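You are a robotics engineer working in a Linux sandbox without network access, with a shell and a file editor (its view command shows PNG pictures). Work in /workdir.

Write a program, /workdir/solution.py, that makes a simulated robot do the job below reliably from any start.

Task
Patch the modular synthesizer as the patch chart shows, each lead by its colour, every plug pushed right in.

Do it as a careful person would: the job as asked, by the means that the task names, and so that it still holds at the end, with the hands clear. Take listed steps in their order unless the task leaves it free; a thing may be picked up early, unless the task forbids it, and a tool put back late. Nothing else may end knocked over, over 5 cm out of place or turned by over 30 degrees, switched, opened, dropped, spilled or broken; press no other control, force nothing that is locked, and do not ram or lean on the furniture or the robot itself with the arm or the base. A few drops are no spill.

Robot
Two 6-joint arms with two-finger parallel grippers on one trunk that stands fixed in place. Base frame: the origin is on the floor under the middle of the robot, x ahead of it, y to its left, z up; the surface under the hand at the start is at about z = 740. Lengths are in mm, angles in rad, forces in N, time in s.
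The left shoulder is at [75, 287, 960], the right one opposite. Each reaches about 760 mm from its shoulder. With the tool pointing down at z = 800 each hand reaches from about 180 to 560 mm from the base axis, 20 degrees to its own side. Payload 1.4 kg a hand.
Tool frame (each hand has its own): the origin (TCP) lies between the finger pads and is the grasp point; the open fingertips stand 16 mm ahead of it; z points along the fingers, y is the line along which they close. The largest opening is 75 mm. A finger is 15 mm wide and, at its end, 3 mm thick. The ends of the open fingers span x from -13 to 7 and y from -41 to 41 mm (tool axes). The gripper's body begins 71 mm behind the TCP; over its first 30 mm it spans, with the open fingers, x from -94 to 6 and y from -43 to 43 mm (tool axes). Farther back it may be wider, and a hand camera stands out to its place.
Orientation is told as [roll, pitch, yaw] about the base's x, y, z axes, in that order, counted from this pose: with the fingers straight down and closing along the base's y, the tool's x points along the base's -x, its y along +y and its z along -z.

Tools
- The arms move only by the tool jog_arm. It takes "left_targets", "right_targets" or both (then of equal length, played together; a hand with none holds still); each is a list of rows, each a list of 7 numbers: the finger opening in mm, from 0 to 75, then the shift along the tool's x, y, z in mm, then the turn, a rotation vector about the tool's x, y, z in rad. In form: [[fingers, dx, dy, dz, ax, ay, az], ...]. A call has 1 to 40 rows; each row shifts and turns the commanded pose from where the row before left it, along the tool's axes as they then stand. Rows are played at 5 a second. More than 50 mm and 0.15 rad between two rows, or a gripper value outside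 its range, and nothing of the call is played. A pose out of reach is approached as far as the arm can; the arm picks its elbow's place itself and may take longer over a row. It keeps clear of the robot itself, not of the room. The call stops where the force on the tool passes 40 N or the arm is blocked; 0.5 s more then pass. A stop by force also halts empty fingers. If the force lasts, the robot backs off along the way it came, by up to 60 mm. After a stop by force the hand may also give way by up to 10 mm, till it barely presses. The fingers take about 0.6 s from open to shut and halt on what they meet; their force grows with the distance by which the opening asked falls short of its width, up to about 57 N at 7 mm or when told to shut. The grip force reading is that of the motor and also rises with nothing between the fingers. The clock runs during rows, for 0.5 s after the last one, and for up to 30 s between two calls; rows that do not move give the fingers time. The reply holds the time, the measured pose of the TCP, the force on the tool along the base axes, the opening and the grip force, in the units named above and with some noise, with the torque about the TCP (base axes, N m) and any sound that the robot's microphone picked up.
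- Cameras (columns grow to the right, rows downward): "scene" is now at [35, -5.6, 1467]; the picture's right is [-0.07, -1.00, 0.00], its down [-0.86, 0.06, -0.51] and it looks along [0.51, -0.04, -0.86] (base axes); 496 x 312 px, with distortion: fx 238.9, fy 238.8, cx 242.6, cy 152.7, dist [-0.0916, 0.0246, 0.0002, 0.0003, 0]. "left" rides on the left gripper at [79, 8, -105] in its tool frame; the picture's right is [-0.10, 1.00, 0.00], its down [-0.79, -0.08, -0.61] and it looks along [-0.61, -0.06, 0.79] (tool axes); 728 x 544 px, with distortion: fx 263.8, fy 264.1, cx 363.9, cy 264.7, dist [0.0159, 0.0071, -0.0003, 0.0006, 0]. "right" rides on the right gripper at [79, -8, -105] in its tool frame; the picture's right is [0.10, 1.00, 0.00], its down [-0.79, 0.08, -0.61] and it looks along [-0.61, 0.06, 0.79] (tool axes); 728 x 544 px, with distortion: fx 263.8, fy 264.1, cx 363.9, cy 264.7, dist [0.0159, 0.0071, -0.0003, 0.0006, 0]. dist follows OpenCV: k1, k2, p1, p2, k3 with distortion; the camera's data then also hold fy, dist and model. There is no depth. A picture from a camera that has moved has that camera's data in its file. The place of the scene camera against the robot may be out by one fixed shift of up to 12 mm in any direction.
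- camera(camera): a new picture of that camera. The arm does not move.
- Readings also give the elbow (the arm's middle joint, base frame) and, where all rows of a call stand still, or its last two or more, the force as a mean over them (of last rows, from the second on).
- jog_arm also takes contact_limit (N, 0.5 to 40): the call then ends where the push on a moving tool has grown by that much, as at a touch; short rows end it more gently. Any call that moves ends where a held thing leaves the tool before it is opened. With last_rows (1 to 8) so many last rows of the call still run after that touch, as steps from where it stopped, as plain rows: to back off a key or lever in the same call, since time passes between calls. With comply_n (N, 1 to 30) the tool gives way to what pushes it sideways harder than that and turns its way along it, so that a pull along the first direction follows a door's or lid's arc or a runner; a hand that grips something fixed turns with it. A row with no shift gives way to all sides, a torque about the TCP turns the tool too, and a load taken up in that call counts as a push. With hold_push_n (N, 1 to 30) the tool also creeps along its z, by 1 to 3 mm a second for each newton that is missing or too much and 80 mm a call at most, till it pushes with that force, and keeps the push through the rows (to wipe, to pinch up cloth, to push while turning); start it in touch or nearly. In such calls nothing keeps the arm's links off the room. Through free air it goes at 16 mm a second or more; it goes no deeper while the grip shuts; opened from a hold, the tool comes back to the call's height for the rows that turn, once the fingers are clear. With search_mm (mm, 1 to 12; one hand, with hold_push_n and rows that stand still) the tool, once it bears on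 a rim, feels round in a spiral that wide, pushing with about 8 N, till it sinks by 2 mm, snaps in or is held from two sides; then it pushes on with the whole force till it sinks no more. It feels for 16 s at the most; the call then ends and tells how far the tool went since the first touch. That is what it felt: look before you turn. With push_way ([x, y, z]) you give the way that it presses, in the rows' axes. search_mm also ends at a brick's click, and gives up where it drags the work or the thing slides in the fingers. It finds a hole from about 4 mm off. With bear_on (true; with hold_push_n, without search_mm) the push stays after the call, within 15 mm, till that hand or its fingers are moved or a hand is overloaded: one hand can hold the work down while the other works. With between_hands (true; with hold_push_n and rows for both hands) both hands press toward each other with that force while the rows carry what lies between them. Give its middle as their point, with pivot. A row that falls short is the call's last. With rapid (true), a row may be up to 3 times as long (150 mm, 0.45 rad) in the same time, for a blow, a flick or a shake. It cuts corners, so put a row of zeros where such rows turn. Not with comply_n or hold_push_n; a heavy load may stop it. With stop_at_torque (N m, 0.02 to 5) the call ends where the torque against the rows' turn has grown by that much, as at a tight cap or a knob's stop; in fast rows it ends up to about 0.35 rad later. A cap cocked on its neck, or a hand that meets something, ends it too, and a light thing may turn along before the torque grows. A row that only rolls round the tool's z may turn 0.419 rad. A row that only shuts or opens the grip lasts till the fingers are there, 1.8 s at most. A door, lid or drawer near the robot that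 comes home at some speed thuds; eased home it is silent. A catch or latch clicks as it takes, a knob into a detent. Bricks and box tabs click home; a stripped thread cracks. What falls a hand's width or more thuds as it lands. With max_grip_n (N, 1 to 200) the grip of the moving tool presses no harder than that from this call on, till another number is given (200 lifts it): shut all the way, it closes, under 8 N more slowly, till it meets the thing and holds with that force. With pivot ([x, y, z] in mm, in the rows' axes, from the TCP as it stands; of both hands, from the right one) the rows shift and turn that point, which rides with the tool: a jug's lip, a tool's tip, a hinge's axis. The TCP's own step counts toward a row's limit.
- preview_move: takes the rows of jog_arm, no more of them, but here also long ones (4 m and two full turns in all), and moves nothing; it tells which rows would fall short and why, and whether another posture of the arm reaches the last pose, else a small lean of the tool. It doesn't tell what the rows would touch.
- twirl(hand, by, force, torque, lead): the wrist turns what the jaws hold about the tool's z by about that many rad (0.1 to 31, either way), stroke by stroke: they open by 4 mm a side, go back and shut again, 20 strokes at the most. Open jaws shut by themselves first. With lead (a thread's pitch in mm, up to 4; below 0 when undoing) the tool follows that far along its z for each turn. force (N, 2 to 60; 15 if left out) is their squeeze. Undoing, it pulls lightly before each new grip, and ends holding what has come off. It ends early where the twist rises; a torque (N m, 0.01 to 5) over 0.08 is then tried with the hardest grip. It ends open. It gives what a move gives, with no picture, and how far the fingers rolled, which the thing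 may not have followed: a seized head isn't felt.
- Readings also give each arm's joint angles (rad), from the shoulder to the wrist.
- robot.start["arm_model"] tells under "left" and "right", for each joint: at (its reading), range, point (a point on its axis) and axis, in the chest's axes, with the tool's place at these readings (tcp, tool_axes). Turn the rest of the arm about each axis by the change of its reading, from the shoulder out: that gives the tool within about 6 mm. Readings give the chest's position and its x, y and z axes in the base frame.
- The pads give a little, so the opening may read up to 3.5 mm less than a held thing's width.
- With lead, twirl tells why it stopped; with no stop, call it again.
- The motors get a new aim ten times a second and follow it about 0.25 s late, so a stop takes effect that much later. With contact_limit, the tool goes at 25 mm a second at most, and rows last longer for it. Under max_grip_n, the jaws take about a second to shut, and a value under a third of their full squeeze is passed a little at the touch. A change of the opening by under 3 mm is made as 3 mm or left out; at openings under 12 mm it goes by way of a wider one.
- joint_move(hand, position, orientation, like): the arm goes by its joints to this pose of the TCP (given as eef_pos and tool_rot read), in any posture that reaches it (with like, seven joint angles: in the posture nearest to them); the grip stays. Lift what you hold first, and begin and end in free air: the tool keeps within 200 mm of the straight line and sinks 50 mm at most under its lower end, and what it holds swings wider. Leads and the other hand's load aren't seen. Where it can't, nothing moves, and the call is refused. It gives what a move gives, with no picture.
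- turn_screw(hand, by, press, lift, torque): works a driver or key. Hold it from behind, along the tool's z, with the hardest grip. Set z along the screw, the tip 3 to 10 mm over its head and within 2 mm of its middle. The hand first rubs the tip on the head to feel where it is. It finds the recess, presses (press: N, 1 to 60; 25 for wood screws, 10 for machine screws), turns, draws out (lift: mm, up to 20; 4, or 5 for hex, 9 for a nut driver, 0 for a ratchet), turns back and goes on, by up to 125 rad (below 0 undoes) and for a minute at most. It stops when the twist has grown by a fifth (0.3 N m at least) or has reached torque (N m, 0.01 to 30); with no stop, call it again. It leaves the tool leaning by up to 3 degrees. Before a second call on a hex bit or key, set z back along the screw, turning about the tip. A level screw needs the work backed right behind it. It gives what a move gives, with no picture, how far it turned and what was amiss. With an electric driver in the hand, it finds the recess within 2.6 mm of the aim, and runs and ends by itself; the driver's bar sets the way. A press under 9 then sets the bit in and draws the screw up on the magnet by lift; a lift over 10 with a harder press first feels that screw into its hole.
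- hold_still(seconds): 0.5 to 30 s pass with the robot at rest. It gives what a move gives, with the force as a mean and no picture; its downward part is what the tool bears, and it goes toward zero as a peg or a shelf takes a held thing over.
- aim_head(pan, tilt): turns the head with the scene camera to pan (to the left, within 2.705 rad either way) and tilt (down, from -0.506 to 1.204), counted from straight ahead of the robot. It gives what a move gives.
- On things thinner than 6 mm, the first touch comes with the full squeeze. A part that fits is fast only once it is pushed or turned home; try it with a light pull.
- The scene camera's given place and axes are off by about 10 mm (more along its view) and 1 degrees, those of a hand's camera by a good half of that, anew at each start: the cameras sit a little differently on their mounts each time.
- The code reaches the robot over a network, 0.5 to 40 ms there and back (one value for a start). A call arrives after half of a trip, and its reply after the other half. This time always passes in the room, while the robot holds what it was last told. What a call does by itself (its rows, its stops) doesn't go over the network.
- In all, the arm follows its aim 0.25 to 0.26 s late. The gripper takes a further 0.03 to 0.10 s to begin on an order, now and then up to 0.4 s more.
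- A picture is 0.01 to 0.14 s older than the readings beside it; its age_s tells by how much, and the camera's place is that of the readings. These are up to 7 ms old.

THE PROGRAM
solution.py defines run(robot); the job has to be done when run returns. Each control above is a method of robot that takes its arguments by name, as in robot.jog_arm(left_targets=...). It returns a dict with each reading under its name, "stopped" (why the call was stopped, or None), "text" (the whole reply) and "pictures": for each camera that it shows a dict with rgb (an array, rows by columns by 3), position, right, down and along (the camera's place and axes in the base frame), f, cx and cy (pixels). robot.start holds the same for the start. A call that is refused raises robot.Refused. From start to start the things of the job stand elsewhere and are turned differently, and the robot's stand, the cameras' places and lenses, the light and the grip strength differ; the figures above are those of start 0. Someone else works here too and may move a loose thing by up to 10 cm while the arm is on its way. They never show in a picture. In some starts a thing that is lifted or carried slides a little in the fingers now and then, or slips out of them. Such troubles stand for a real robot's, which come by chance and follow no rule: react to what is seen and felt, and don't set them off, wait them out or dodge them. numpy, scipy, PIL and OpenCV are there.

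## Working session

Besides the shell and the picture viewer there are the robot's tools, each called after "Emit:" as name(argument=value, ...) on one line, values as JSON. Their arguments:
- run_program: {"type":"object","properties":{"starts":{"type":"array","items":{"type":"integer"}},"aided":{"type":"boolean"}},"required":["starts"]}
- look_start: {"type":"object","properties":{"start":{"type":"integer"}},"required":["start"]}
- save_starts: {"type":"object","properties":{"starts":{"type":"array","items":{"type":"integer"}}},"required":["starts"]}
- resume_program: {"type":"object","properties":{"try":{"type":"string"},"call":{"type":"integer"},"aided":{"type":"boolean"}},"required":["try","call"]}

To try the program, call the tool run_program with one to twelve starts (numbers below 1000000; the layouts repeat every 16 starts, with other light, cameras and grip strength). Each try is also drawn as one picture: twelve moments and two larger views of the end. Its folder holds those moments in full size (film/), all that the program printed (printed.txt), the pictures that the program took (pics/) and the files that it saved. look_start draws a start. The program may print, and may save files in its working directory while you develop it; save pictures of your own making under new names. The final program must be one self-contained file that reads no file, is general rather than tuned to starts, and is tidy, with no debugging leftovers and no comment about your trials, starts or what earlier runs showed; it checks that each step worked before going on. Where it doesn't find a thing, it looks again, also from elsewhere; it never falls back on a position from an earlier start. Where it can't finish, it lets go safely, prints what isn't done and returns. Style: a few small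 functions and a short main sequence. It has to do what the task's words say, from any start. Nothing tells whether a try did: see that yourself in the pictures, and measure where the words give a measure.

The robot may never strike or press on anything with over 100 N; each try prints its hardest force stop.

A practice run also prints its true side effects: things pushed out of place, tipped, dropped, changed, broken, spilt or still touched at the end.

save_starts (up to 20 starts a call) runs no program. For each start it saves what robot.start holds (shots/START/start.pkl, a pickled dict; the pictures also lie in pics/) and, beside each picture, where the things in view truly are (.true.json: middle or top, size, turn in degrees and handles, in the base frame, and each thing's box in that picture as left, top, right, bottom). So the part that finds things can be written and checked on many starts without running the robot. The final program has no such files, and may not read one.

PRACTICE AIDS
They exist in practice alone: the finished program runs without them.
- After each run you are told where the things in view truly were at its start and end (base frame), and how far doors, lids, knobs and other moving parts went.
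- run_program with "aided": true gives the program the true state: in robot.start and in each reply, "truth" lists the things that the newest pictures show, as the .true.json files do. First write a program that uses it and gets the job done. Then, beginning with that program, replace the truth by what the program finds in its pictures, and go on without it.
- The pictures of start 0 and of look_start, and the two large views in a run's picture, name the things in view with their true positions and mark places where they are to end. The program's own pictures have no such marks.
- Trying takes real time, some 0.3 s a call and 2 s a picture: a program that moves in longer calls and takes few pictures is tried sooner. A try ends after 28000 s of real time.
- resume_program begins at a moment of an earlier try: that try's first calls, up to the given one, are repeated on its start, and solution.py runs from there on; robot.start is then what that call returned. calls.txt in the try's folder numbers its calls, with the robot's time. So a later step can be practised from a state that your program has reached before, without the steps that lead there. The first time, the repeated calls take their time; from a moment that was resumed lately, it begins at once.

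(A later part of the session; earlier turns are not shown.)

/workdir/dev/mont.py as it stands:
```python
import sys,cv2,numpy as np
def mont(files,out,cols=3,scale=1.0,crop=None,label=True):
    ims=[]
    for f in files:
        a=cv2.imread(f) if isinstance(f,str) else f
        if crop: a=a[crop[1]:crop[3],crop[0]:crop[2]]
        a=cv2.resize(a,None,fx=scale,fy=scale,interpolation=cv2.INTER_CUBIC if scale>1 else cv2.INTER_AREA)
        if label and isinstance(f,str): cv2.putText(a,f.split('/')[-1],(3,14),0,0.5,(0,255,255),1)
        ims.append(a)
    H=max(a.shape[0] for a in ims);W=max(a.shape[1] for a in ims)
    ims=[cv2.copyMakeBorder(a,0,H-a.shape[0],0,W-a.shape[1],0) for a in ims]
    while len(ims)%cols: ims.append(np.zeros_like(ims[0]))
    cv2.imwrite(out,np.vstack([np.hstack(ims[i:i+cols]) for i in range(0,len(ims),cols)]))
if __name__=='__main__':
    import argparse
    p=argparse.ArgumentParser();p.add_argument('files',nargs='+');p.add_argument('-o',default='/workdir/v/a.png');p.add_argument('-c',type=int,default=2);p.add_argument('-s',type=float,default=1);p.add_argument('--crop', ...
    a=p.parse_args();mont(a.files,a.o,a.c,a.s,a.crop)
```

View /workdir/v/a.png

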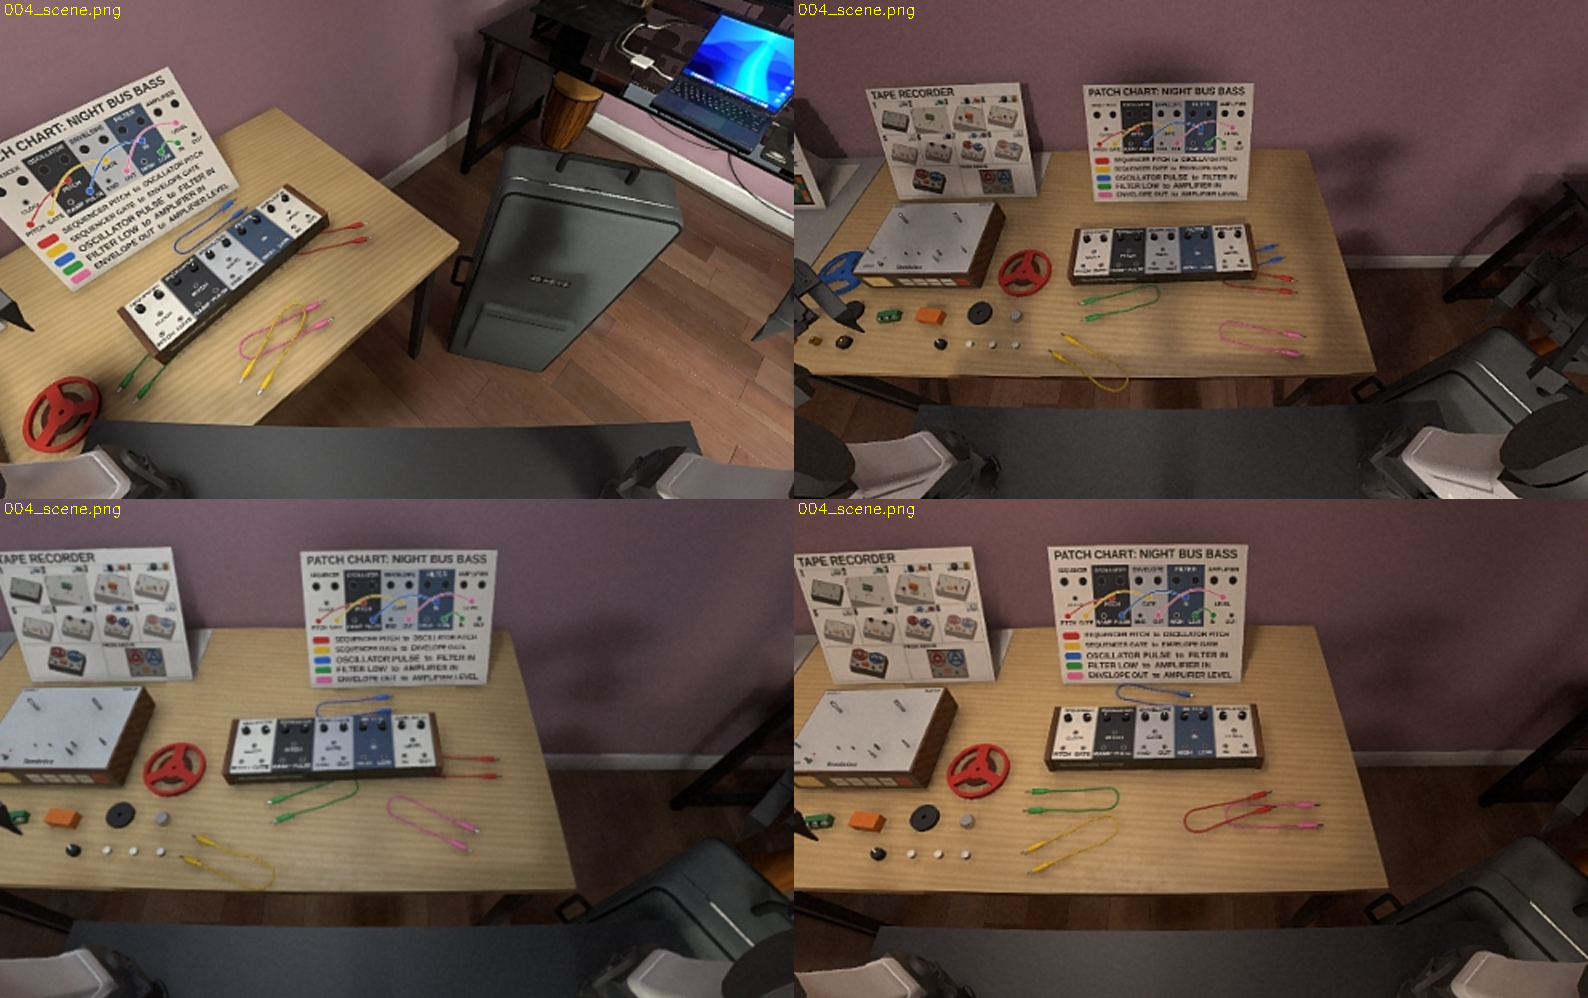

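Emit:
run_program(starts=[0,1,2,4,5,7,8,10,11,12,13,15], aided=true)

```text
start 0: the program ran to its end; ended at 6 s after 3 calls; force stops 0; side effects: none; picture: runs/015_start0/film.png
truly, at the start (base frame, mm): red patch lead middle [386.0, -170.0, 743.0]; red plug middle [430.0, -256.0, 745.0], turned -166.0 degrees; red plug middle [389.0, -267.0, 745.0], turned -166.0 degrees; yellow patch lead middle [354.0, 64.0, 745.0]; yellow plug middle [288.0, 134.0, 746.0], turned 31.0 degrees; yellow plug middle [325.0, 157.0, 745.0], turned 30.0 degrees; blue patch lead middle [688.0, 13.0, 743.0]; blue plug middle [700.0, -84.0, 745.0], turned 175.0 degrees; blue plug middle [658.0, -80.0, 745.0], turned 175.0 degrees; green patch lead middle [353.0, 40.0, 744.0]; green plug middle [379.0, 137.0, 746.0], turned -26.0 degrees; green plug middle [409.0, 115.0, 746.0], turned -23.0 degrees; pink patch lead middle [312.0, 35.0, 745.0]; pink plug middle [326.0, -61.0, 746.0], turned 179.0 degrees; pink plug middle [293.0, -59.0, 745.0], turned -178.0 degrees; modular synthesizer middle [536.0, -40.0, 770.0], turned -91.0 degrees
truly, at the end (base frame, mm): red patch lead middle [386.0, -170.0, 743.0]; red plug middle [430.0, -256.0, 745.0], turned -166.0 degrees; red plug middle [389.0, -267.0, 745.0], turned -166.0 degrees; yellow patch lead middle [354.0, 64.0, 745.0]; yellow plug middle [288.0, 134.0, 746.0], turned 31.0 degrees; yellow plug middle [325.0, 157.0, 745.0], turned 30.0 degrees; blue patch lead middle [688.0, 13.0, 743.0]; blue plug middle [700.0, -84.0, 745.0], turned 175.0 degrees; blue plug middle [658.0, -80.0, 745.0], turned 175.0 degrees; green patch lead middle [353.0, 40.0, 744.0]; green plug middle [379.0, 137.0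, 746.0], turned -26.0 degrees; green plug middle [409.0, 115.0, 746.0], turned -23.0 degrees; pink patch lead middle [312.0, 35.0, 745.0]; pink plug middle [326.0, -61.0, 746.0], turned 179.0 degrees; pink plug middle [293.0, -59.0, 745.0], turned -178.0 degrees; speed knob middle [308.0, 515.0, 748.0], turned -40.0 degrees
978.0999999999999 [ 203.5 -480.7 1013.3]

start 1: the program ran to its end; ended at 6 s after 3 calls; force stops 0; side effects: none; picture: runs/015_start1/film.png
truly, at the start (base frame, mm): red patch lead middle [388.0, -167.0, 743.0]; red plug middle [406.0, -262.0, 745.0], turned 178.0 degrees; red plug middle [364.0, -261.0, 745.0], turned 178.0 degrees; yellow patch lead middle [347.0, -24.0, 743.0]; yellow plug middle [348.0, 73.0, 745.0], turned -14.0 degrees; yellow plug middle [389.0, 63.0, 745.0], turned -14.0 degrees; blue patch lead middle [624.0, -79.0, 743.0]; blue plug middle [678.0, -160.0, 745.0], turned -158.0 degrees; blue plug middle [639.0, -175.0, 745.0], turned -158.0 degrees; green patch lead middle [443.0, 138.0, 765.0]; green plug middle [487.0, 208.0, 745.0], turned -32.0 degrees; green plug middle [522.0, 185.0, 745.0], turned -32.0 degrees; pink patch lead middle [288.0, -70.0, 743.0]; pink plug middle [312.0, -164.0, 745.0], turned -177.0 degrees; pink plug middle [270.0, -165.0, 745.0], turned -178.0 degrees; speed knob middle [308.0, 465.0, 748.0], turned -40.0 degrees
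truly, at the end (base frame, mm): red patch lead middle [388.0, -167.0, 743.0]; red plug middle [406.0, -262.0, 745.0], turned 178.0 degrees; red plug middle [364.0, -261.0, 745.0], turned 178.0 degrees; yellow patch lead middle [347.0, -24.0, 743.0]; yellow plug middle [348.0, 73.0, 745.0], turned -14.0 degrees; yellow plug middle [389.0, 63.0, 745.0], turned -14.0 degrees; blue patch lead middle [624.0, -79.0, 743.0]; blue plug middle [678.0, -160.0, 745.0], turned -158.0 degrees; blue plug middle [639.0, -175.0, 745.0], turned -158.0 degrees; green patch lead middle [443.0, 138.0, 765.0]; green plug middle [487.0, 208.0, 745.0], turned -32.0 degrees; green plug middle [522.0, 185.0, 745.0], turned -32.0 degrees; pink patch lead middle [288.0, -70.0, 743.0]; pink plug middle [312.0, -164.0, 745.0], turned -177.0 degrees; pink plug middle [270.0, -165.0, 745.0], turned -178.0 degrees; speed knob middle [308.0, 465.0, 748.0], turned -40.0 degrees
978.0 [ 203.5 -480.7 1013.3]

start 2: the program ran to its end; ended at 6 s after 3 calls; force stops 0; side effects: none; picture: runs/015_start2/film.png
truly, at the start (base frame, mm): red patch lead middle [440.0, -222.0, 742.0]; red plug middle [503.0, -296.0, 745.0], turned -152.0 degrees; red plug middle [465.0, -315.0, 745.0], turned -152.0 degrees; yellow patch lead middle [321.0, 42.0, 743.0]; yellow plug middle [289.0, 134.0, 745.0], turned 7.0 degrees; yellow plug middle [330.0, 139.0, 745.0], turned 7.0 degrees; blue patch lead middle [694.0, -53.0, 743.0]; blue plug middle [679.0, -151.0, 745.0], turned 152.0 degrees; blue plug middle [642.0, -132.0, 745.0], turned 152.0 degrees; green patch lead middle [384.0, 87.0, 743.0]; green plug middle [362.0, 183.0, 745.0], turned 0.0 degrees; green plug middle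 [404.0, 183.0, 745.0], turned 0.0 degrees; pink patch lead middle [303.0, -111.0, 743.0]; pink plug middle [345.0, -199.0, 745.0], turned -167.0 degrees; pink plug middle [304.0, -209.0, 745.0], turned -167.0 degrees; speed knob middle [308.0, 465.0, 748.0], turned -40.0 degrees
truly, at the end (base frame, mm): red patch lead middle [440.0, -222.0, 742.0]; red plug middle [503.0, -296.0, 745.0], turned -152.0 degrees; red plug middle [465.0, -315.0, 745.0], turned -152.0 degrees; yellow patch lead middle [321.0, 42.0, 743.0]; yellow plug middle [289.0, 134.0, 745.0], turned 7.0 degrees; yellow plug middle [330.0, 139.0, 745.0], turned 7.0 degrees; blue patch lead middle [694.0, -53.0, 743.0]; blue plug middle [679.0, -151.0, 745.0], turned 152.0 degrees; blue plug middle [642.0, -132.0, 745.0], turned 152.0 degrees; green patch lead middle [384.0, 87.0, 743.0]; green plug middle [362.0, 183.0, 745.0], turned 0.0 degrees; green plug middle [404.0, 183.0, 745.0], turned 0.0 degrees; pink patch lead middle [303.0, -111.0, 743.0]; pink plug middle [345.0, -199.0, 745.0], turned -167.0 degrees; pink plug middle [304.0, -209.0, 745.0], turned -167.0 degrees; speed knob middle [308.0, 465.0, 748.0], turned -40.0 degrees
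977.8999999999999 [ 203.5 -480.7 1013.3]

start 4: the program ran to its end; ended at 6 s after 3 calls; force stops 0; side effects: none; picture: runs/015_start4/film.png
truly, at the start (base frame, mm): red patch lead middle [412.0, 19.0, 743.0]; red plug middle [405.0, -77.0, 745.0], turned 163.0 degrees; red plug middle [365.0, -65.0, 745.0], turned 164.0 degrees; yellow patch lead middle [339.0, 203.0, 743.0]; yellow plug middle [352.0, 299.0, 745.0], turned -20.0 degrees; yellow plug middle [391.0, 284.0, 745.0], turned -20.0 degrees; blue patch lead middle [698.0, -86.0, 743.0]; blue plug middle [683.0, -184.0, 745.0], turned 155.0 degrees; green patch lead middle [376.0, 103.0, 743.0]; green plug middle [381.0, 200.0, 745.0], turned -15.0 degrees; green plug middle [421.0, 189.0, 745.0], turned -15.0 degrees; pink patch lead middle [505.0, -181.0, 743.0]; pink plug middle [469.0, -271.0, 745.0], turned 146.0 degrees; pink plug middle [434.0, -248.0, 745.0], turned 146.0 degrees; roller cap middle [310.0, 346.0, 746.0], turned -90.0 degrees; modular synthesizer middle [539.0, 2.0, 770.0], turned -90.0 degrees
truly, at the end (base frame, mm): red patch lead middle [412.0, 19.0, 743.0]; red plug middle [405.0, -77.0, 745.0], turned 163.0 degrees; red plug middle [365.0, -65.0, 745.0], turned 164.0 degrees; yellow patch lead middle [339.0, 203.0, 743.0]; yellow plug middle [352.0, 299.0, 745.0], turned -20.0 degrees; yellow plug middle [391.0, 284.0, 745.0], turned -20.0 degrees; blue patch lead middle [698.0, -86.0, 743.0]; blue plug middle [683.0, -184.0, 745.0], turned 155.0 degrees; green patch lead middle [376.0, 103.0, 743.0]; green plug middle [381.0, 200.0, 745.0], turned -15.0 degrees; green plug middle [421.0, 189.0, 745.0], turned -15.0 degrees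; pink patch lead middle [505.0, -181.0, 743.0]; pink plug middle [469.0, -271.0, 745.0], turned 146.0 degrees; pink plug middle [434.0, -248.0, 745.0], turned 146.0 degrees; speed knob middle [308.0, 515.0, 748.0], turned -40.0 degrees; roller cap middle [310.0, 450.0, 746.0], turned -90.0 degrees
978.5000000000002 [ 203.5 -480.7 1013.3]

start 5: the program ran to its end; ended at 6 s after 3 calls; force stops 0; side effects: none; picture: runs/015_start5/film.png
truly, at the start (base frame, mm): red patch lead middle [466.0, -186.0, 742.0]; red plug middle [481.0, -282.0, 745.0], turned 176.0 degrees; red plug middle [439.0, -279.0, 745.0], turned 176.0 degrees; yellow patch lead middle [387.0, 193.0, 743.0]; yellow plug middle [361.0, 286.0, 745.0], turned 3.0 degrees; yellow plug middle [403.0, 289.0, 745.0], turned 3.0 degrees; blue patch lead middle [662.0, -101.0, 743.0]; blue plug middle [681.0, -197.0, 745.0], turned 179.0 degrees; blue plug middle [639.0, -196.0, 745.0], turned 179.0 degrees; green patch lead middle [383.0, -4.0, 744.0]; green plug middle [387.0, 94.0, 745.0], turned -15.0 degrees; green plug middle [428.0, 82.0, 745.0], turned -15.0 degrees; pink patch lead middle [350.0, -50.0, 743.0]; pink plug middle [321.0, -142.0, 745.0], turned 152.0 degrees; pink plug middle [285.0, -122.0, 745.0], turned 151.0 degrees; modular synthesizer middle [525.0, -19.0, 770.0], turned -90.0 degrees
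truly, at the end (base frame, mm): red patch lead middle [466.0, -186.0, 742.0]; red plug middle [481.0, -282.0, 745.0], turned 176.0 degrees; red plug middle [439.0, -279.0, 745.0], turned 176.0 degrees; yellow patch lead middle [387.0, 193.0, 743.0]; yellow plug middle [361.0, 286.0, 745.0], turned 3.0 degrees; yellow plug middle [403.0, 289.0, 745.0], turned 3.0 degrees; blue patch lead middle [662.0, -101.0, 743.0]; blue plug middle [681.0, -197.0, 745.0], turned 179.0 degrees; blue plug middle [639.0, -196.0, 745.0], turned 179.0 degrees; green patch lead middle [383.0, -4.0, 744.0]; green plug middle [387.0, 94.0, 745.0], turned -15.0 degrees; green plug middle [428.0, 82.0, 745.0], turned -15.0 degrees; pink patch lead middle [350.0, -50.0, 743.0]; pink plug middle [321.0, -142.0, 745.0], turned 152.0 degrees; pink plug middle [285.0, -122.0, 745.0], turned 151.0 degrees; roller cap middle [310.0, 450.0, 746.0], turned -90.0 degrees
976.5 [ 203.5 -480.7 1013.3]

start 7: the program ran to its end; ended at 6 s after 3 calls; force stops 0; side effects: none; picture: runs/015_start7/film.png
truly, at the start (base frame, mm): red patch lead middle [455.0, -196.0, 743.0]; red plug middle [503.0, -280.0, 745.0], turned -163.0 degrees; red plug middle [463.0, -293.0, 745.0], turned -163.0 degrees; yellow patch lead middle [315.0, 93.0, 743.0]; yellow plug middle [287.0, 186.0, 745.0], turned 4.0 degrees; yellow plug middle [329.0, 189.0, 745.0], turned 4.0 degrees; blue patch lead middle [686.0, -91.0, 743.0]; blue plug middle [688.0, -189.0, 745.0], turned 169.0 degrees; green patch lead middle [360.0, -25.0, 743.0]; green plug middle [359.0, 73.0, 745.0], turned -11.0 degrees; green plug middle [400.0, 64.0, 745.0], turned -11.0 degrees; pink patch lead middle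 [423.0, -162.0, 744.0]; pink plug middle [384.0, -251.0, 746.0], turned 147.0 degrees; pink plug middle [352.0, -228.0, 745.0], turned 144.0 degrees; roller cap middle [310.0, 346.0, 746.0], turned -90.0 degrees; reel nut middle [375.0, 360.0, 748.0], turned -90.0 degrees
truly, at the end (base frame, mm): red patch lead middle [455.0, -196.0, 743.0]; red plug middle [503.0, -280.0, 745.0], turned -163.0 degrees; red plug middle [463.0, -293.0, 745.0], turned -163.0 degrees; yellow patch lead middle [315.0, 93.0, 743.0]; yellow plug middle [287.0, 186.0, 745.0], turned 4.0 degrees; yellow plug middle [329.0, 189.0, 745.0], turned 4.0 degrees; blue patch lead middle [686.0, -91.0, 743.0]; blue plug middle [688.0, -189.0, 745.0], turned 169.0 degrees; blue plug middle [647.0, -181.0, 745.0], turned 169.0 degrees; green patch lead middle [360.0, -25.0, 743.0]; green plug middle [359.0, 73.0, 745.0], turned -11.0 degrees; green plug middle [400.0, 64.0, 745.0], turned -11.0 degrees; pink patch lead middle [423.0, -162.0, 744.0]; pink plug middle [384.0, -251.0, 746.0], turned 147.0 degrees; pink plug middle [352.0, -228.0, 745.0], turned 144.0 degrees; speed knob middle [308.0, 515.0, 748.0], turned -40.0 degrees
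1013.3279058625195 [ 203.5 -480.7 1013.3]

start 8: the program ran to its end; ended at 6 s after 3 calls; force stops 0; side effects: none; picture: runs/015_start8/film.png
truly, at the start (base frame, mm): red patch lead middle [402.0, -123.0, 743.0]; red plug middle [424.0, -218.0, 745.0], turned -179.0 degrees; red plug middle [382.0, -218.0, 745.0], turned -179.0 degrees; yellow patch lead middle [276.0, 141.0, 743.0]; yellow plug middle [274.0, 238.0, 745.0], turned -11.0 degrees; yellow plug middle [315.0, 230.0, 745.0], turned -11.0 degrees; blue patch lead middle [665.0, 36.0, 743.0]; blue plug middle [686.0, -59.0, 745.0], turned -180.0 degrees; blue plug middle [644.0, -59.0, 745.0], turned -180.0 degrees; green patch lead middle [294.0, 52.0, 744.0]; green plug middle [270.0, 145.0, 746.0], turned 1.0 degrees; green plug middle [313.0, 149.0, 745.0], turned 1.0 degrees; pink patch lead middle [349.0, -47.0, 743.0]; pink plug middle [351.0, -144.0, 745.0], turned 169.0 degrees; pink plug middle [310.0, -136.0, 745.0], turned 169.0 degrees; roller cap middle [310.0, 346.0, 746.0], turned -90.0 degrees
truly, at the end (base frame, mm): red patch lead middle [402.0, -123.0, 743.0]; red plug middle [424.0, -218.0, 745.0], turned -179.0 degrees; red plug middle [382.0, -218.0, 745.0], turned -179.0 degrees; yellow patch lead middle [276.0, 141.0, 743.0]; yellow plug middle [274.0, 238.0, 745.0], turned -11.0 degrees; yellow plug middle [315.0, 230.0, 745.0], turned -11.0 degrees; blue patch lead middle [665.0, 36.0, 743.0]; blue plug middle [686.0, -59.0, 745.0], turned -180.0 degrees; blue plug middle [644.0, -59.0, 745.0], turned -180.0 degrees; green patch lead middle [294.0, 52.0, 744.0]; green plug middle [270.0, 145.0, 746.0], turned 1.0 degrees; green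 plug middle [313.0, 149.0, 745.0], turned 1.0 degrees; pink patch lead middle [349.0, -47.0, 743.0]; pink plug middle [351.0, -144.0, 745.0], turned 169.0 degrees; pink plug middle [310.0, -136.0, 745.0], turned 169.0 degrees; speed knob middle [308.0, 515.0, 748.0], turned -40.0 degrees
1013.3279058625195 [ 203.5 -480.7 1013.3]

start 10: the program ran to its end; ended at 6 s after 3 calls; force stops 0; side effects: none; picture: runs/015_start10/film.png
truly, at the start (base frame, mm): red patch lead middle [459.0, -187.0, 743.0]; red plug middle [494.0, -276.0, 745.0], turned -171.0 degrees; red plug middle [453.0, -284.0, 745.0], turned -170.0 degrees; yellow patch lead middle [323.0, 171.0, 743.0]; yellow plug middle [296.0, 264.0, 745.0], turned 4.0 degrees; yellow plug middle [338.0, 267.0, 745.0], turned 4.0 degrees; blue patch lead middle [656.0, -50.0, 743.0]; blue plug middle [691.0, -141.0, 745.0], turned -171.0 degrees; blue plug middle [649.0, -147.0, 745.0], turned -171.0 degrees; green patch lead middle [355.0, 73.0, 743.0]; green plug middle [373.0, 168.0, 745.0], turned -20.0 degrees; green plug middle [407.0, 154.0, 745.0], turned -23.0 degrees; pink patch lead middle [380.0, -155.0, 743.0]; pink plug middle [347.0, -247.0, 745.0], turned 148.0 degrees; pink plug middle [311.0, -224.0, 745.0], turned 148.0 degrees; roller cap middle [310.0, 346.0, 746.0], turned -90.0 degrees
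truly, at the end (base frame, mm): red patch lead middle [459.0, -187.0, 743.0]; red plug middle [494.0, -276.0, 745.0], turned -171.0 degrees; red plug middle [453.0, -284.0, 745.0], turned -170.0 degrees; yellow patch lead middle [323.0, 171.0, 743.0]; yellow plug middle [296.0, 264.0, 745.0], turned 4.0 degrees; yellow plug middle [338.0, 267.0, 745.0], turned 4.0 degrees; blue patch lead middle [656.0, -50.0, 743.0]; blue plug middle [691.0, -141.0, 745.0], turned -171.0 degrees; blue plug middle [649.0, -147.0, 745.0], turned -171.0 degrees; green patch lead middle [355.0, 73.0, 743.0]; green plug middle [373.0, 168.0, 745.0], turned -20.0 degrees; green plug middle [407.0, 154.0, 745.0], turned -23.0 degrees; pink patch lead middle [380.0, -155.0, 743.0]; pink plug middle [347.0, -247.0, 745.0], turned 148.0 degrees; pink plug middle [311.0, -224.0, 745.0], turned 148.0 degrees; speed knob middle [308.0, 515.0, 748.0], turned -40.0 degrees
976.3 [ 203.5 -480.7 1013.3]

start 11: the program ran to its end; ended at 6 s after 3 calls; force stops 0; side effects: none; picture: runs/015_start11/film.png
truly, at the start (base frame, mm): red patch lead middle [376.0, -249.0, 744.0]; red plug middle [454.0, -313.0, 745.0], turned -138.0 degrees; red plug middle [418.0, -331.0, 745.0], turned -140.0 degrees; yellow patch lead middle [312.0, 139.0, 743.0]; yellow plug middle [325.0, 235.0, 745.0], turned -20.0 degrees; yellow plug middle [364.0, 221.0, 745.0], turned -20.0 degrees; blue patch lead middle [636.0, -151.0, 743.0]; blue plug middle [676.0, -240.0, 745.0], turned -168.0 degrees; blue plug middle [635.0, -249.0, 745.0], turned -168.0 degrees; green patch lead middle [412.0, -14.0, 743.0]; green plug middle [364.0, 70.0, 745.0], turned 17.0 degrees; green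 plug middle [404.0, 83.0, 745.0], turned 17.0 degrees; pink patch lead middle [343.0, -195.0, 744.0]; pink plug middle [321.0, -289.0, 745.0], turned 158.0 degrees; pink plug middle [290.0, -275.0, 745.0], turned 159.0 degrees; roller cap middle [310.0, 296.0, 746.0], turned -90.0 degrees
truly, at the end (base frame, mm): red patch lead middle [376.0, -249.0, 744.0]; red plug middle [454.0, -313.0, 745.0], turned -138.0 degrees; red plug middle [418.0, -331.0, 745.0], turned -140.0 degrees; yellow patch lead middle [312.0, 139.0, 743.0]; yellow plug middle [325.0, 235.0, 745.0], turned -20.0 degrees; yellow plug middle [364.0, 221.0, 745.0], turned -20.0 degrees; blue patch lead middle [636.0, -151.0, 743.0]; blue plug middle [676.0, -240.0, 745.0], turned -168.0 degrees; blue plug middle [635.0, -249.0, 745.0], turned -168.0 degrees; green patch lead middle [412.0, -14.0, 743.0]; green plug middle [364.0, 70.0, 745.0], turned 17.0 degrees; green plug middle [404.0, 83.0, 745.0], turned 17.0 degrees; pink patch lead middle [343.0, -195.0, 744.0]; pink plug middle [321.0, -289.0, 745.0], turned 158.0 degrees; pink plug middle [290.0, -275.0, 745.0], turned 159.0 degrees; speed knob middle [308.0, 465.0, 748.0], turned -40.0 degrees
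976.0 [ 203.5 -480.7 1013.3]

start 12: the program ran to its end; ended at 6 s after 3 calls; force stops 0; side effects: none; picture: runs/015_start12/film.png
truly, at the start (base frame, mm): red patch lead middle [360.0, -16.0, 746.0]; red plug middle [425.0, -89.0, 746.0], turned -151.0 degrees; red plug middle [387.0, -109.0, 746.0], turned -153.0 degrees; yellow patch lead middle [274.0, 54.0, 743.0]; yellow plug middle [286.0, 150.0, 745.0], turned -19.0 degrees; yellow plug middle [326.0, 136.0, 745.0], turned -19.0 degrees; blue patch lead middle [667.0, -22.0, 743.0]; blue plug middle [689.0, -116.0, 745.0], turned -179.0 degrees; green patch lead middle [421.0, 51.0, 743.0]; green plug middle [383.0, 141.0, 745.0], turned 10.0 degrees; green plug middle [425.0, 149.0, 745.0], turned 10.0 degrees; pink patch lead middle [360.0, -66.0, 743.0]; pink plug middle [334.0, -159.0, 745.0], turned 151.0 degrees; pink plug middle [296.0, -140.0, 745.0], turned 152.0 degrees; roller cap middle [310.0, 346.0, 746.0], turned -90.0 degrees; modular synthesizer middle [545.0, 15.0, 770.0], turned -87.0 degrees
truly, at the end (base frame, mm): red patch lead middle [360.0, -16.0, 746.0]; red plug middle [425.0, -89.0, 746.0], turned -151.0 degrees; red plug middle [387.0, -109.0, 746.0], turned -153.0 degrees; yellow patch lead middle [274.0, 54.0, 743.0]; yellow plug middle [286.0, 150.0, 745.0], turned -19.0 degrees; yellow plug middle [326.0, 136.0, 745.0], turned -19.0 degrees; blue patch lead middle [667.0, -22.0, 743.0]; blue plug middle [689.0, -116.0, 745.0], turned -179.0 degrees; green patch lead middle [421.0, 51.0, 743.0]; green plug middle [383.0, 141.0, 745.0], turned 10.0 degrees; green plug middle [425.0, 149.0, 745.0], turned 10.0 degrees; pink patch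 lead middle [360.0, -66.0, 743.0]; pink plug middle [334.0, -159.0, 745.0], turned 151.0 degrees; pink plug middle [296.0, -140.0, 745.0], turned 152.0 degrees; speed knob middle [308.0, 515.0, 748.0], turned -40.0 degrees; roller cap middle [310.0, 450.0, 746.0], turned -90.0 degrees
977.7999999999998 [ 203.5 -480.7 1013.3]

start 13: the program ran to its end; ended at 6 s after 3 calls; force stops 0; side effects: none; picture: runs/015_start13/film.png
truly, at the start (base frame, mm): red patch lead middle [342.0, -51.0, 743.0]; red plug middle [414.0, -117.0, 745.0], turned -145.0 degrees; red plug middle [379.0, -141.0, 745.0], turned -145.0 degrees; yellow patch lead middle [393.0, 199.0, 743.0]; yellow plug middle [351.0, 287.0, 745.0], turned 13.0 degrees; yellow plug middle [392.0, 296.0, 745.0], turned 13.0 degrees; blue patch lead middle [674.0, 16.0, 743.0]; blue plug middle [695.0, -79.0, 745.0], turned -180.0 degrees; blue plug middle [653.0, -79.0, 745.0], turned -180.0 degrees; green patch lead middle [436.0, 23.0, 743.0]; green plug middle [374.0, 98.0, 745.0], turned 27.0 degrees; green plug middle [411.0, 117.0, 745.0], turned 27.0 degrees; pink patch lead middle [417.0, -200.0, 743.0]; pink plug middle [406.0, -297.0, 745.0], turned 162.0 degrees; pink plug middle [366.0, -283.0, 745.0], turned 162.0 degrees; modular synthesizer middle [525.0, -30.0, 770.0], turned -92.0 degrees
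truly, at the end (base frame, mm): red patch lead middle [342.0, -51.0, 743.0]; red plug middle [414.0, -117.0, 745.0], turned -145.0 degrees; red plug middle [379.0, -141.0, 745.0], turned -145.0 degrees; yellow patch lead middle [393.0, 199.0, 743.0]; yellow plug middle [351.0, 287.0, 745.0], turned 13.0 degrees; yellow plug middle [392.0, 296.0, 745.0], turned 13.0 degrees; blue patch lead middle [674.0, 16.0, 743.0]; blue plug middle [695.0, -79.0, 745.0], turned -180.0 degrees; blue plug middle [653.0, -79.0, 745.0], turned -180.0 degrees; green patch lead middle [436.0, 23.0, 743.0]; green plug middle [374.0, 98.0, 745.0], turned 27.0 degrees; green plug middle [411.0, 117.0, 745.0], turned 27.0 degrees; pink patch lead middle [417.0, -200.0, 743.0]; pink plug middle [406.0, -297.0, 745.0], turned 162.0 degrees; pink plug middle [366.0, -283.0, 745.0], turned 162.0 degrees; speed knob middle [308.0, 515.0, 748.0], turned -40.0 degrees
978.5999999999999 [ 203.5 -480.7 1013.3]

start 15: the program ran to its end; ended at 6 s after 3 calls; force stops 0; side effects: none; picture: runs/015_start15/film.png
truly, at the start (base frame, mm): red patch lead middle [473.0, -153.0, 743.0]; red plug middle [503.0, -247.0, 745.0], turned -179.0 degrees; red plug middle [461.0, -247.0, 745.0], turned -179.0 degrees; yellow patch lead middle [402.0, 212.0, 743.0]; yellow plug middle [334.0, 281.0, 745.0], turned 32.0 degrees; yellow plug middle [369.0, 304.0, 745.0], turned 32.0 degrees; blue patch lead middle [669.0, -87.0, 743.0]; green patch lead middle [408.0, 105.0, 743.0]; green plug middle [362.0, 192.0, 745.0], turned 15.0 degrees; green plug middle [405.0, 202.0, 746.0], turned 14.0 degrees; pink patch lead middle [395.0, -188.0, 743.0]; pink plug middle [409.0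, -284.0, 745.0], turned 177.0 degrees; pink plug middle [368.0, -281.0, 745.0], turned 177.0 degrees; modular synthesizer middle [541.0, 29.0, 770.0], turned -86.0 degrees; roller cap middle [310.0, 346.0, 746.0], turned -90.0 degrees; reel nut middle [375.0, 360.0, 748.0], turned -90.0 degrees
truly, at the end (base frame, mm): red patch lead middle [473.0, -153.0, 743.0]; red plug middle [503.0, -247.0, 745.0], turned -179.0 degrees; red plug middle [461.0, -247.0, 745.0], turned -179.0 degrees; yellow patch lead middle [402.0, 212.0, 743.0]; yellow plug middle [334.0, 281.0, 745.0], turned 32.0 degrees; yellow plug middle [369.0, 304.0, 745.0], turned 32.0 degrees; blue patch lead middle [669.0, -87.0, 743.0]; green patch lead middle [408.0, 105.0, 743.0]; green plug middle [362.0, 192.0, 745.0], turned 15.0 degrees; green plug middle [405.0, 202.0, 746.0], turned 14.0 degrees; pink patch lead middle [395.0, -188.0, 743.0]; pink plug middle [409.0, -284.0, 745.0], turned 177.0 degrees; pink plug middle [368.0, -281.0, 745.0], turned 177.0 degrees; speed knob middle [308.0, 515.0, 748.0], turned -40.0 degrees; roller cap middle [310.0, 450.0, 746.0], turned -90.0 degrees; roller cap middle [310.0, 398.0, 746.0], turned -90.0 degrees
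976.3000000000001 [ 203.5 -480.7 1013.3]
```

```bash
cd /workdir && rm v/a.png; python3 dev/mont.py runs/015_start{0,1,2,4,5,7,8,10,11,12,13,15}/pics/004_scene.png -c 3 -s 2 --crop 90 100 380 255 -o v/a.png
```

```text
(no output)
```

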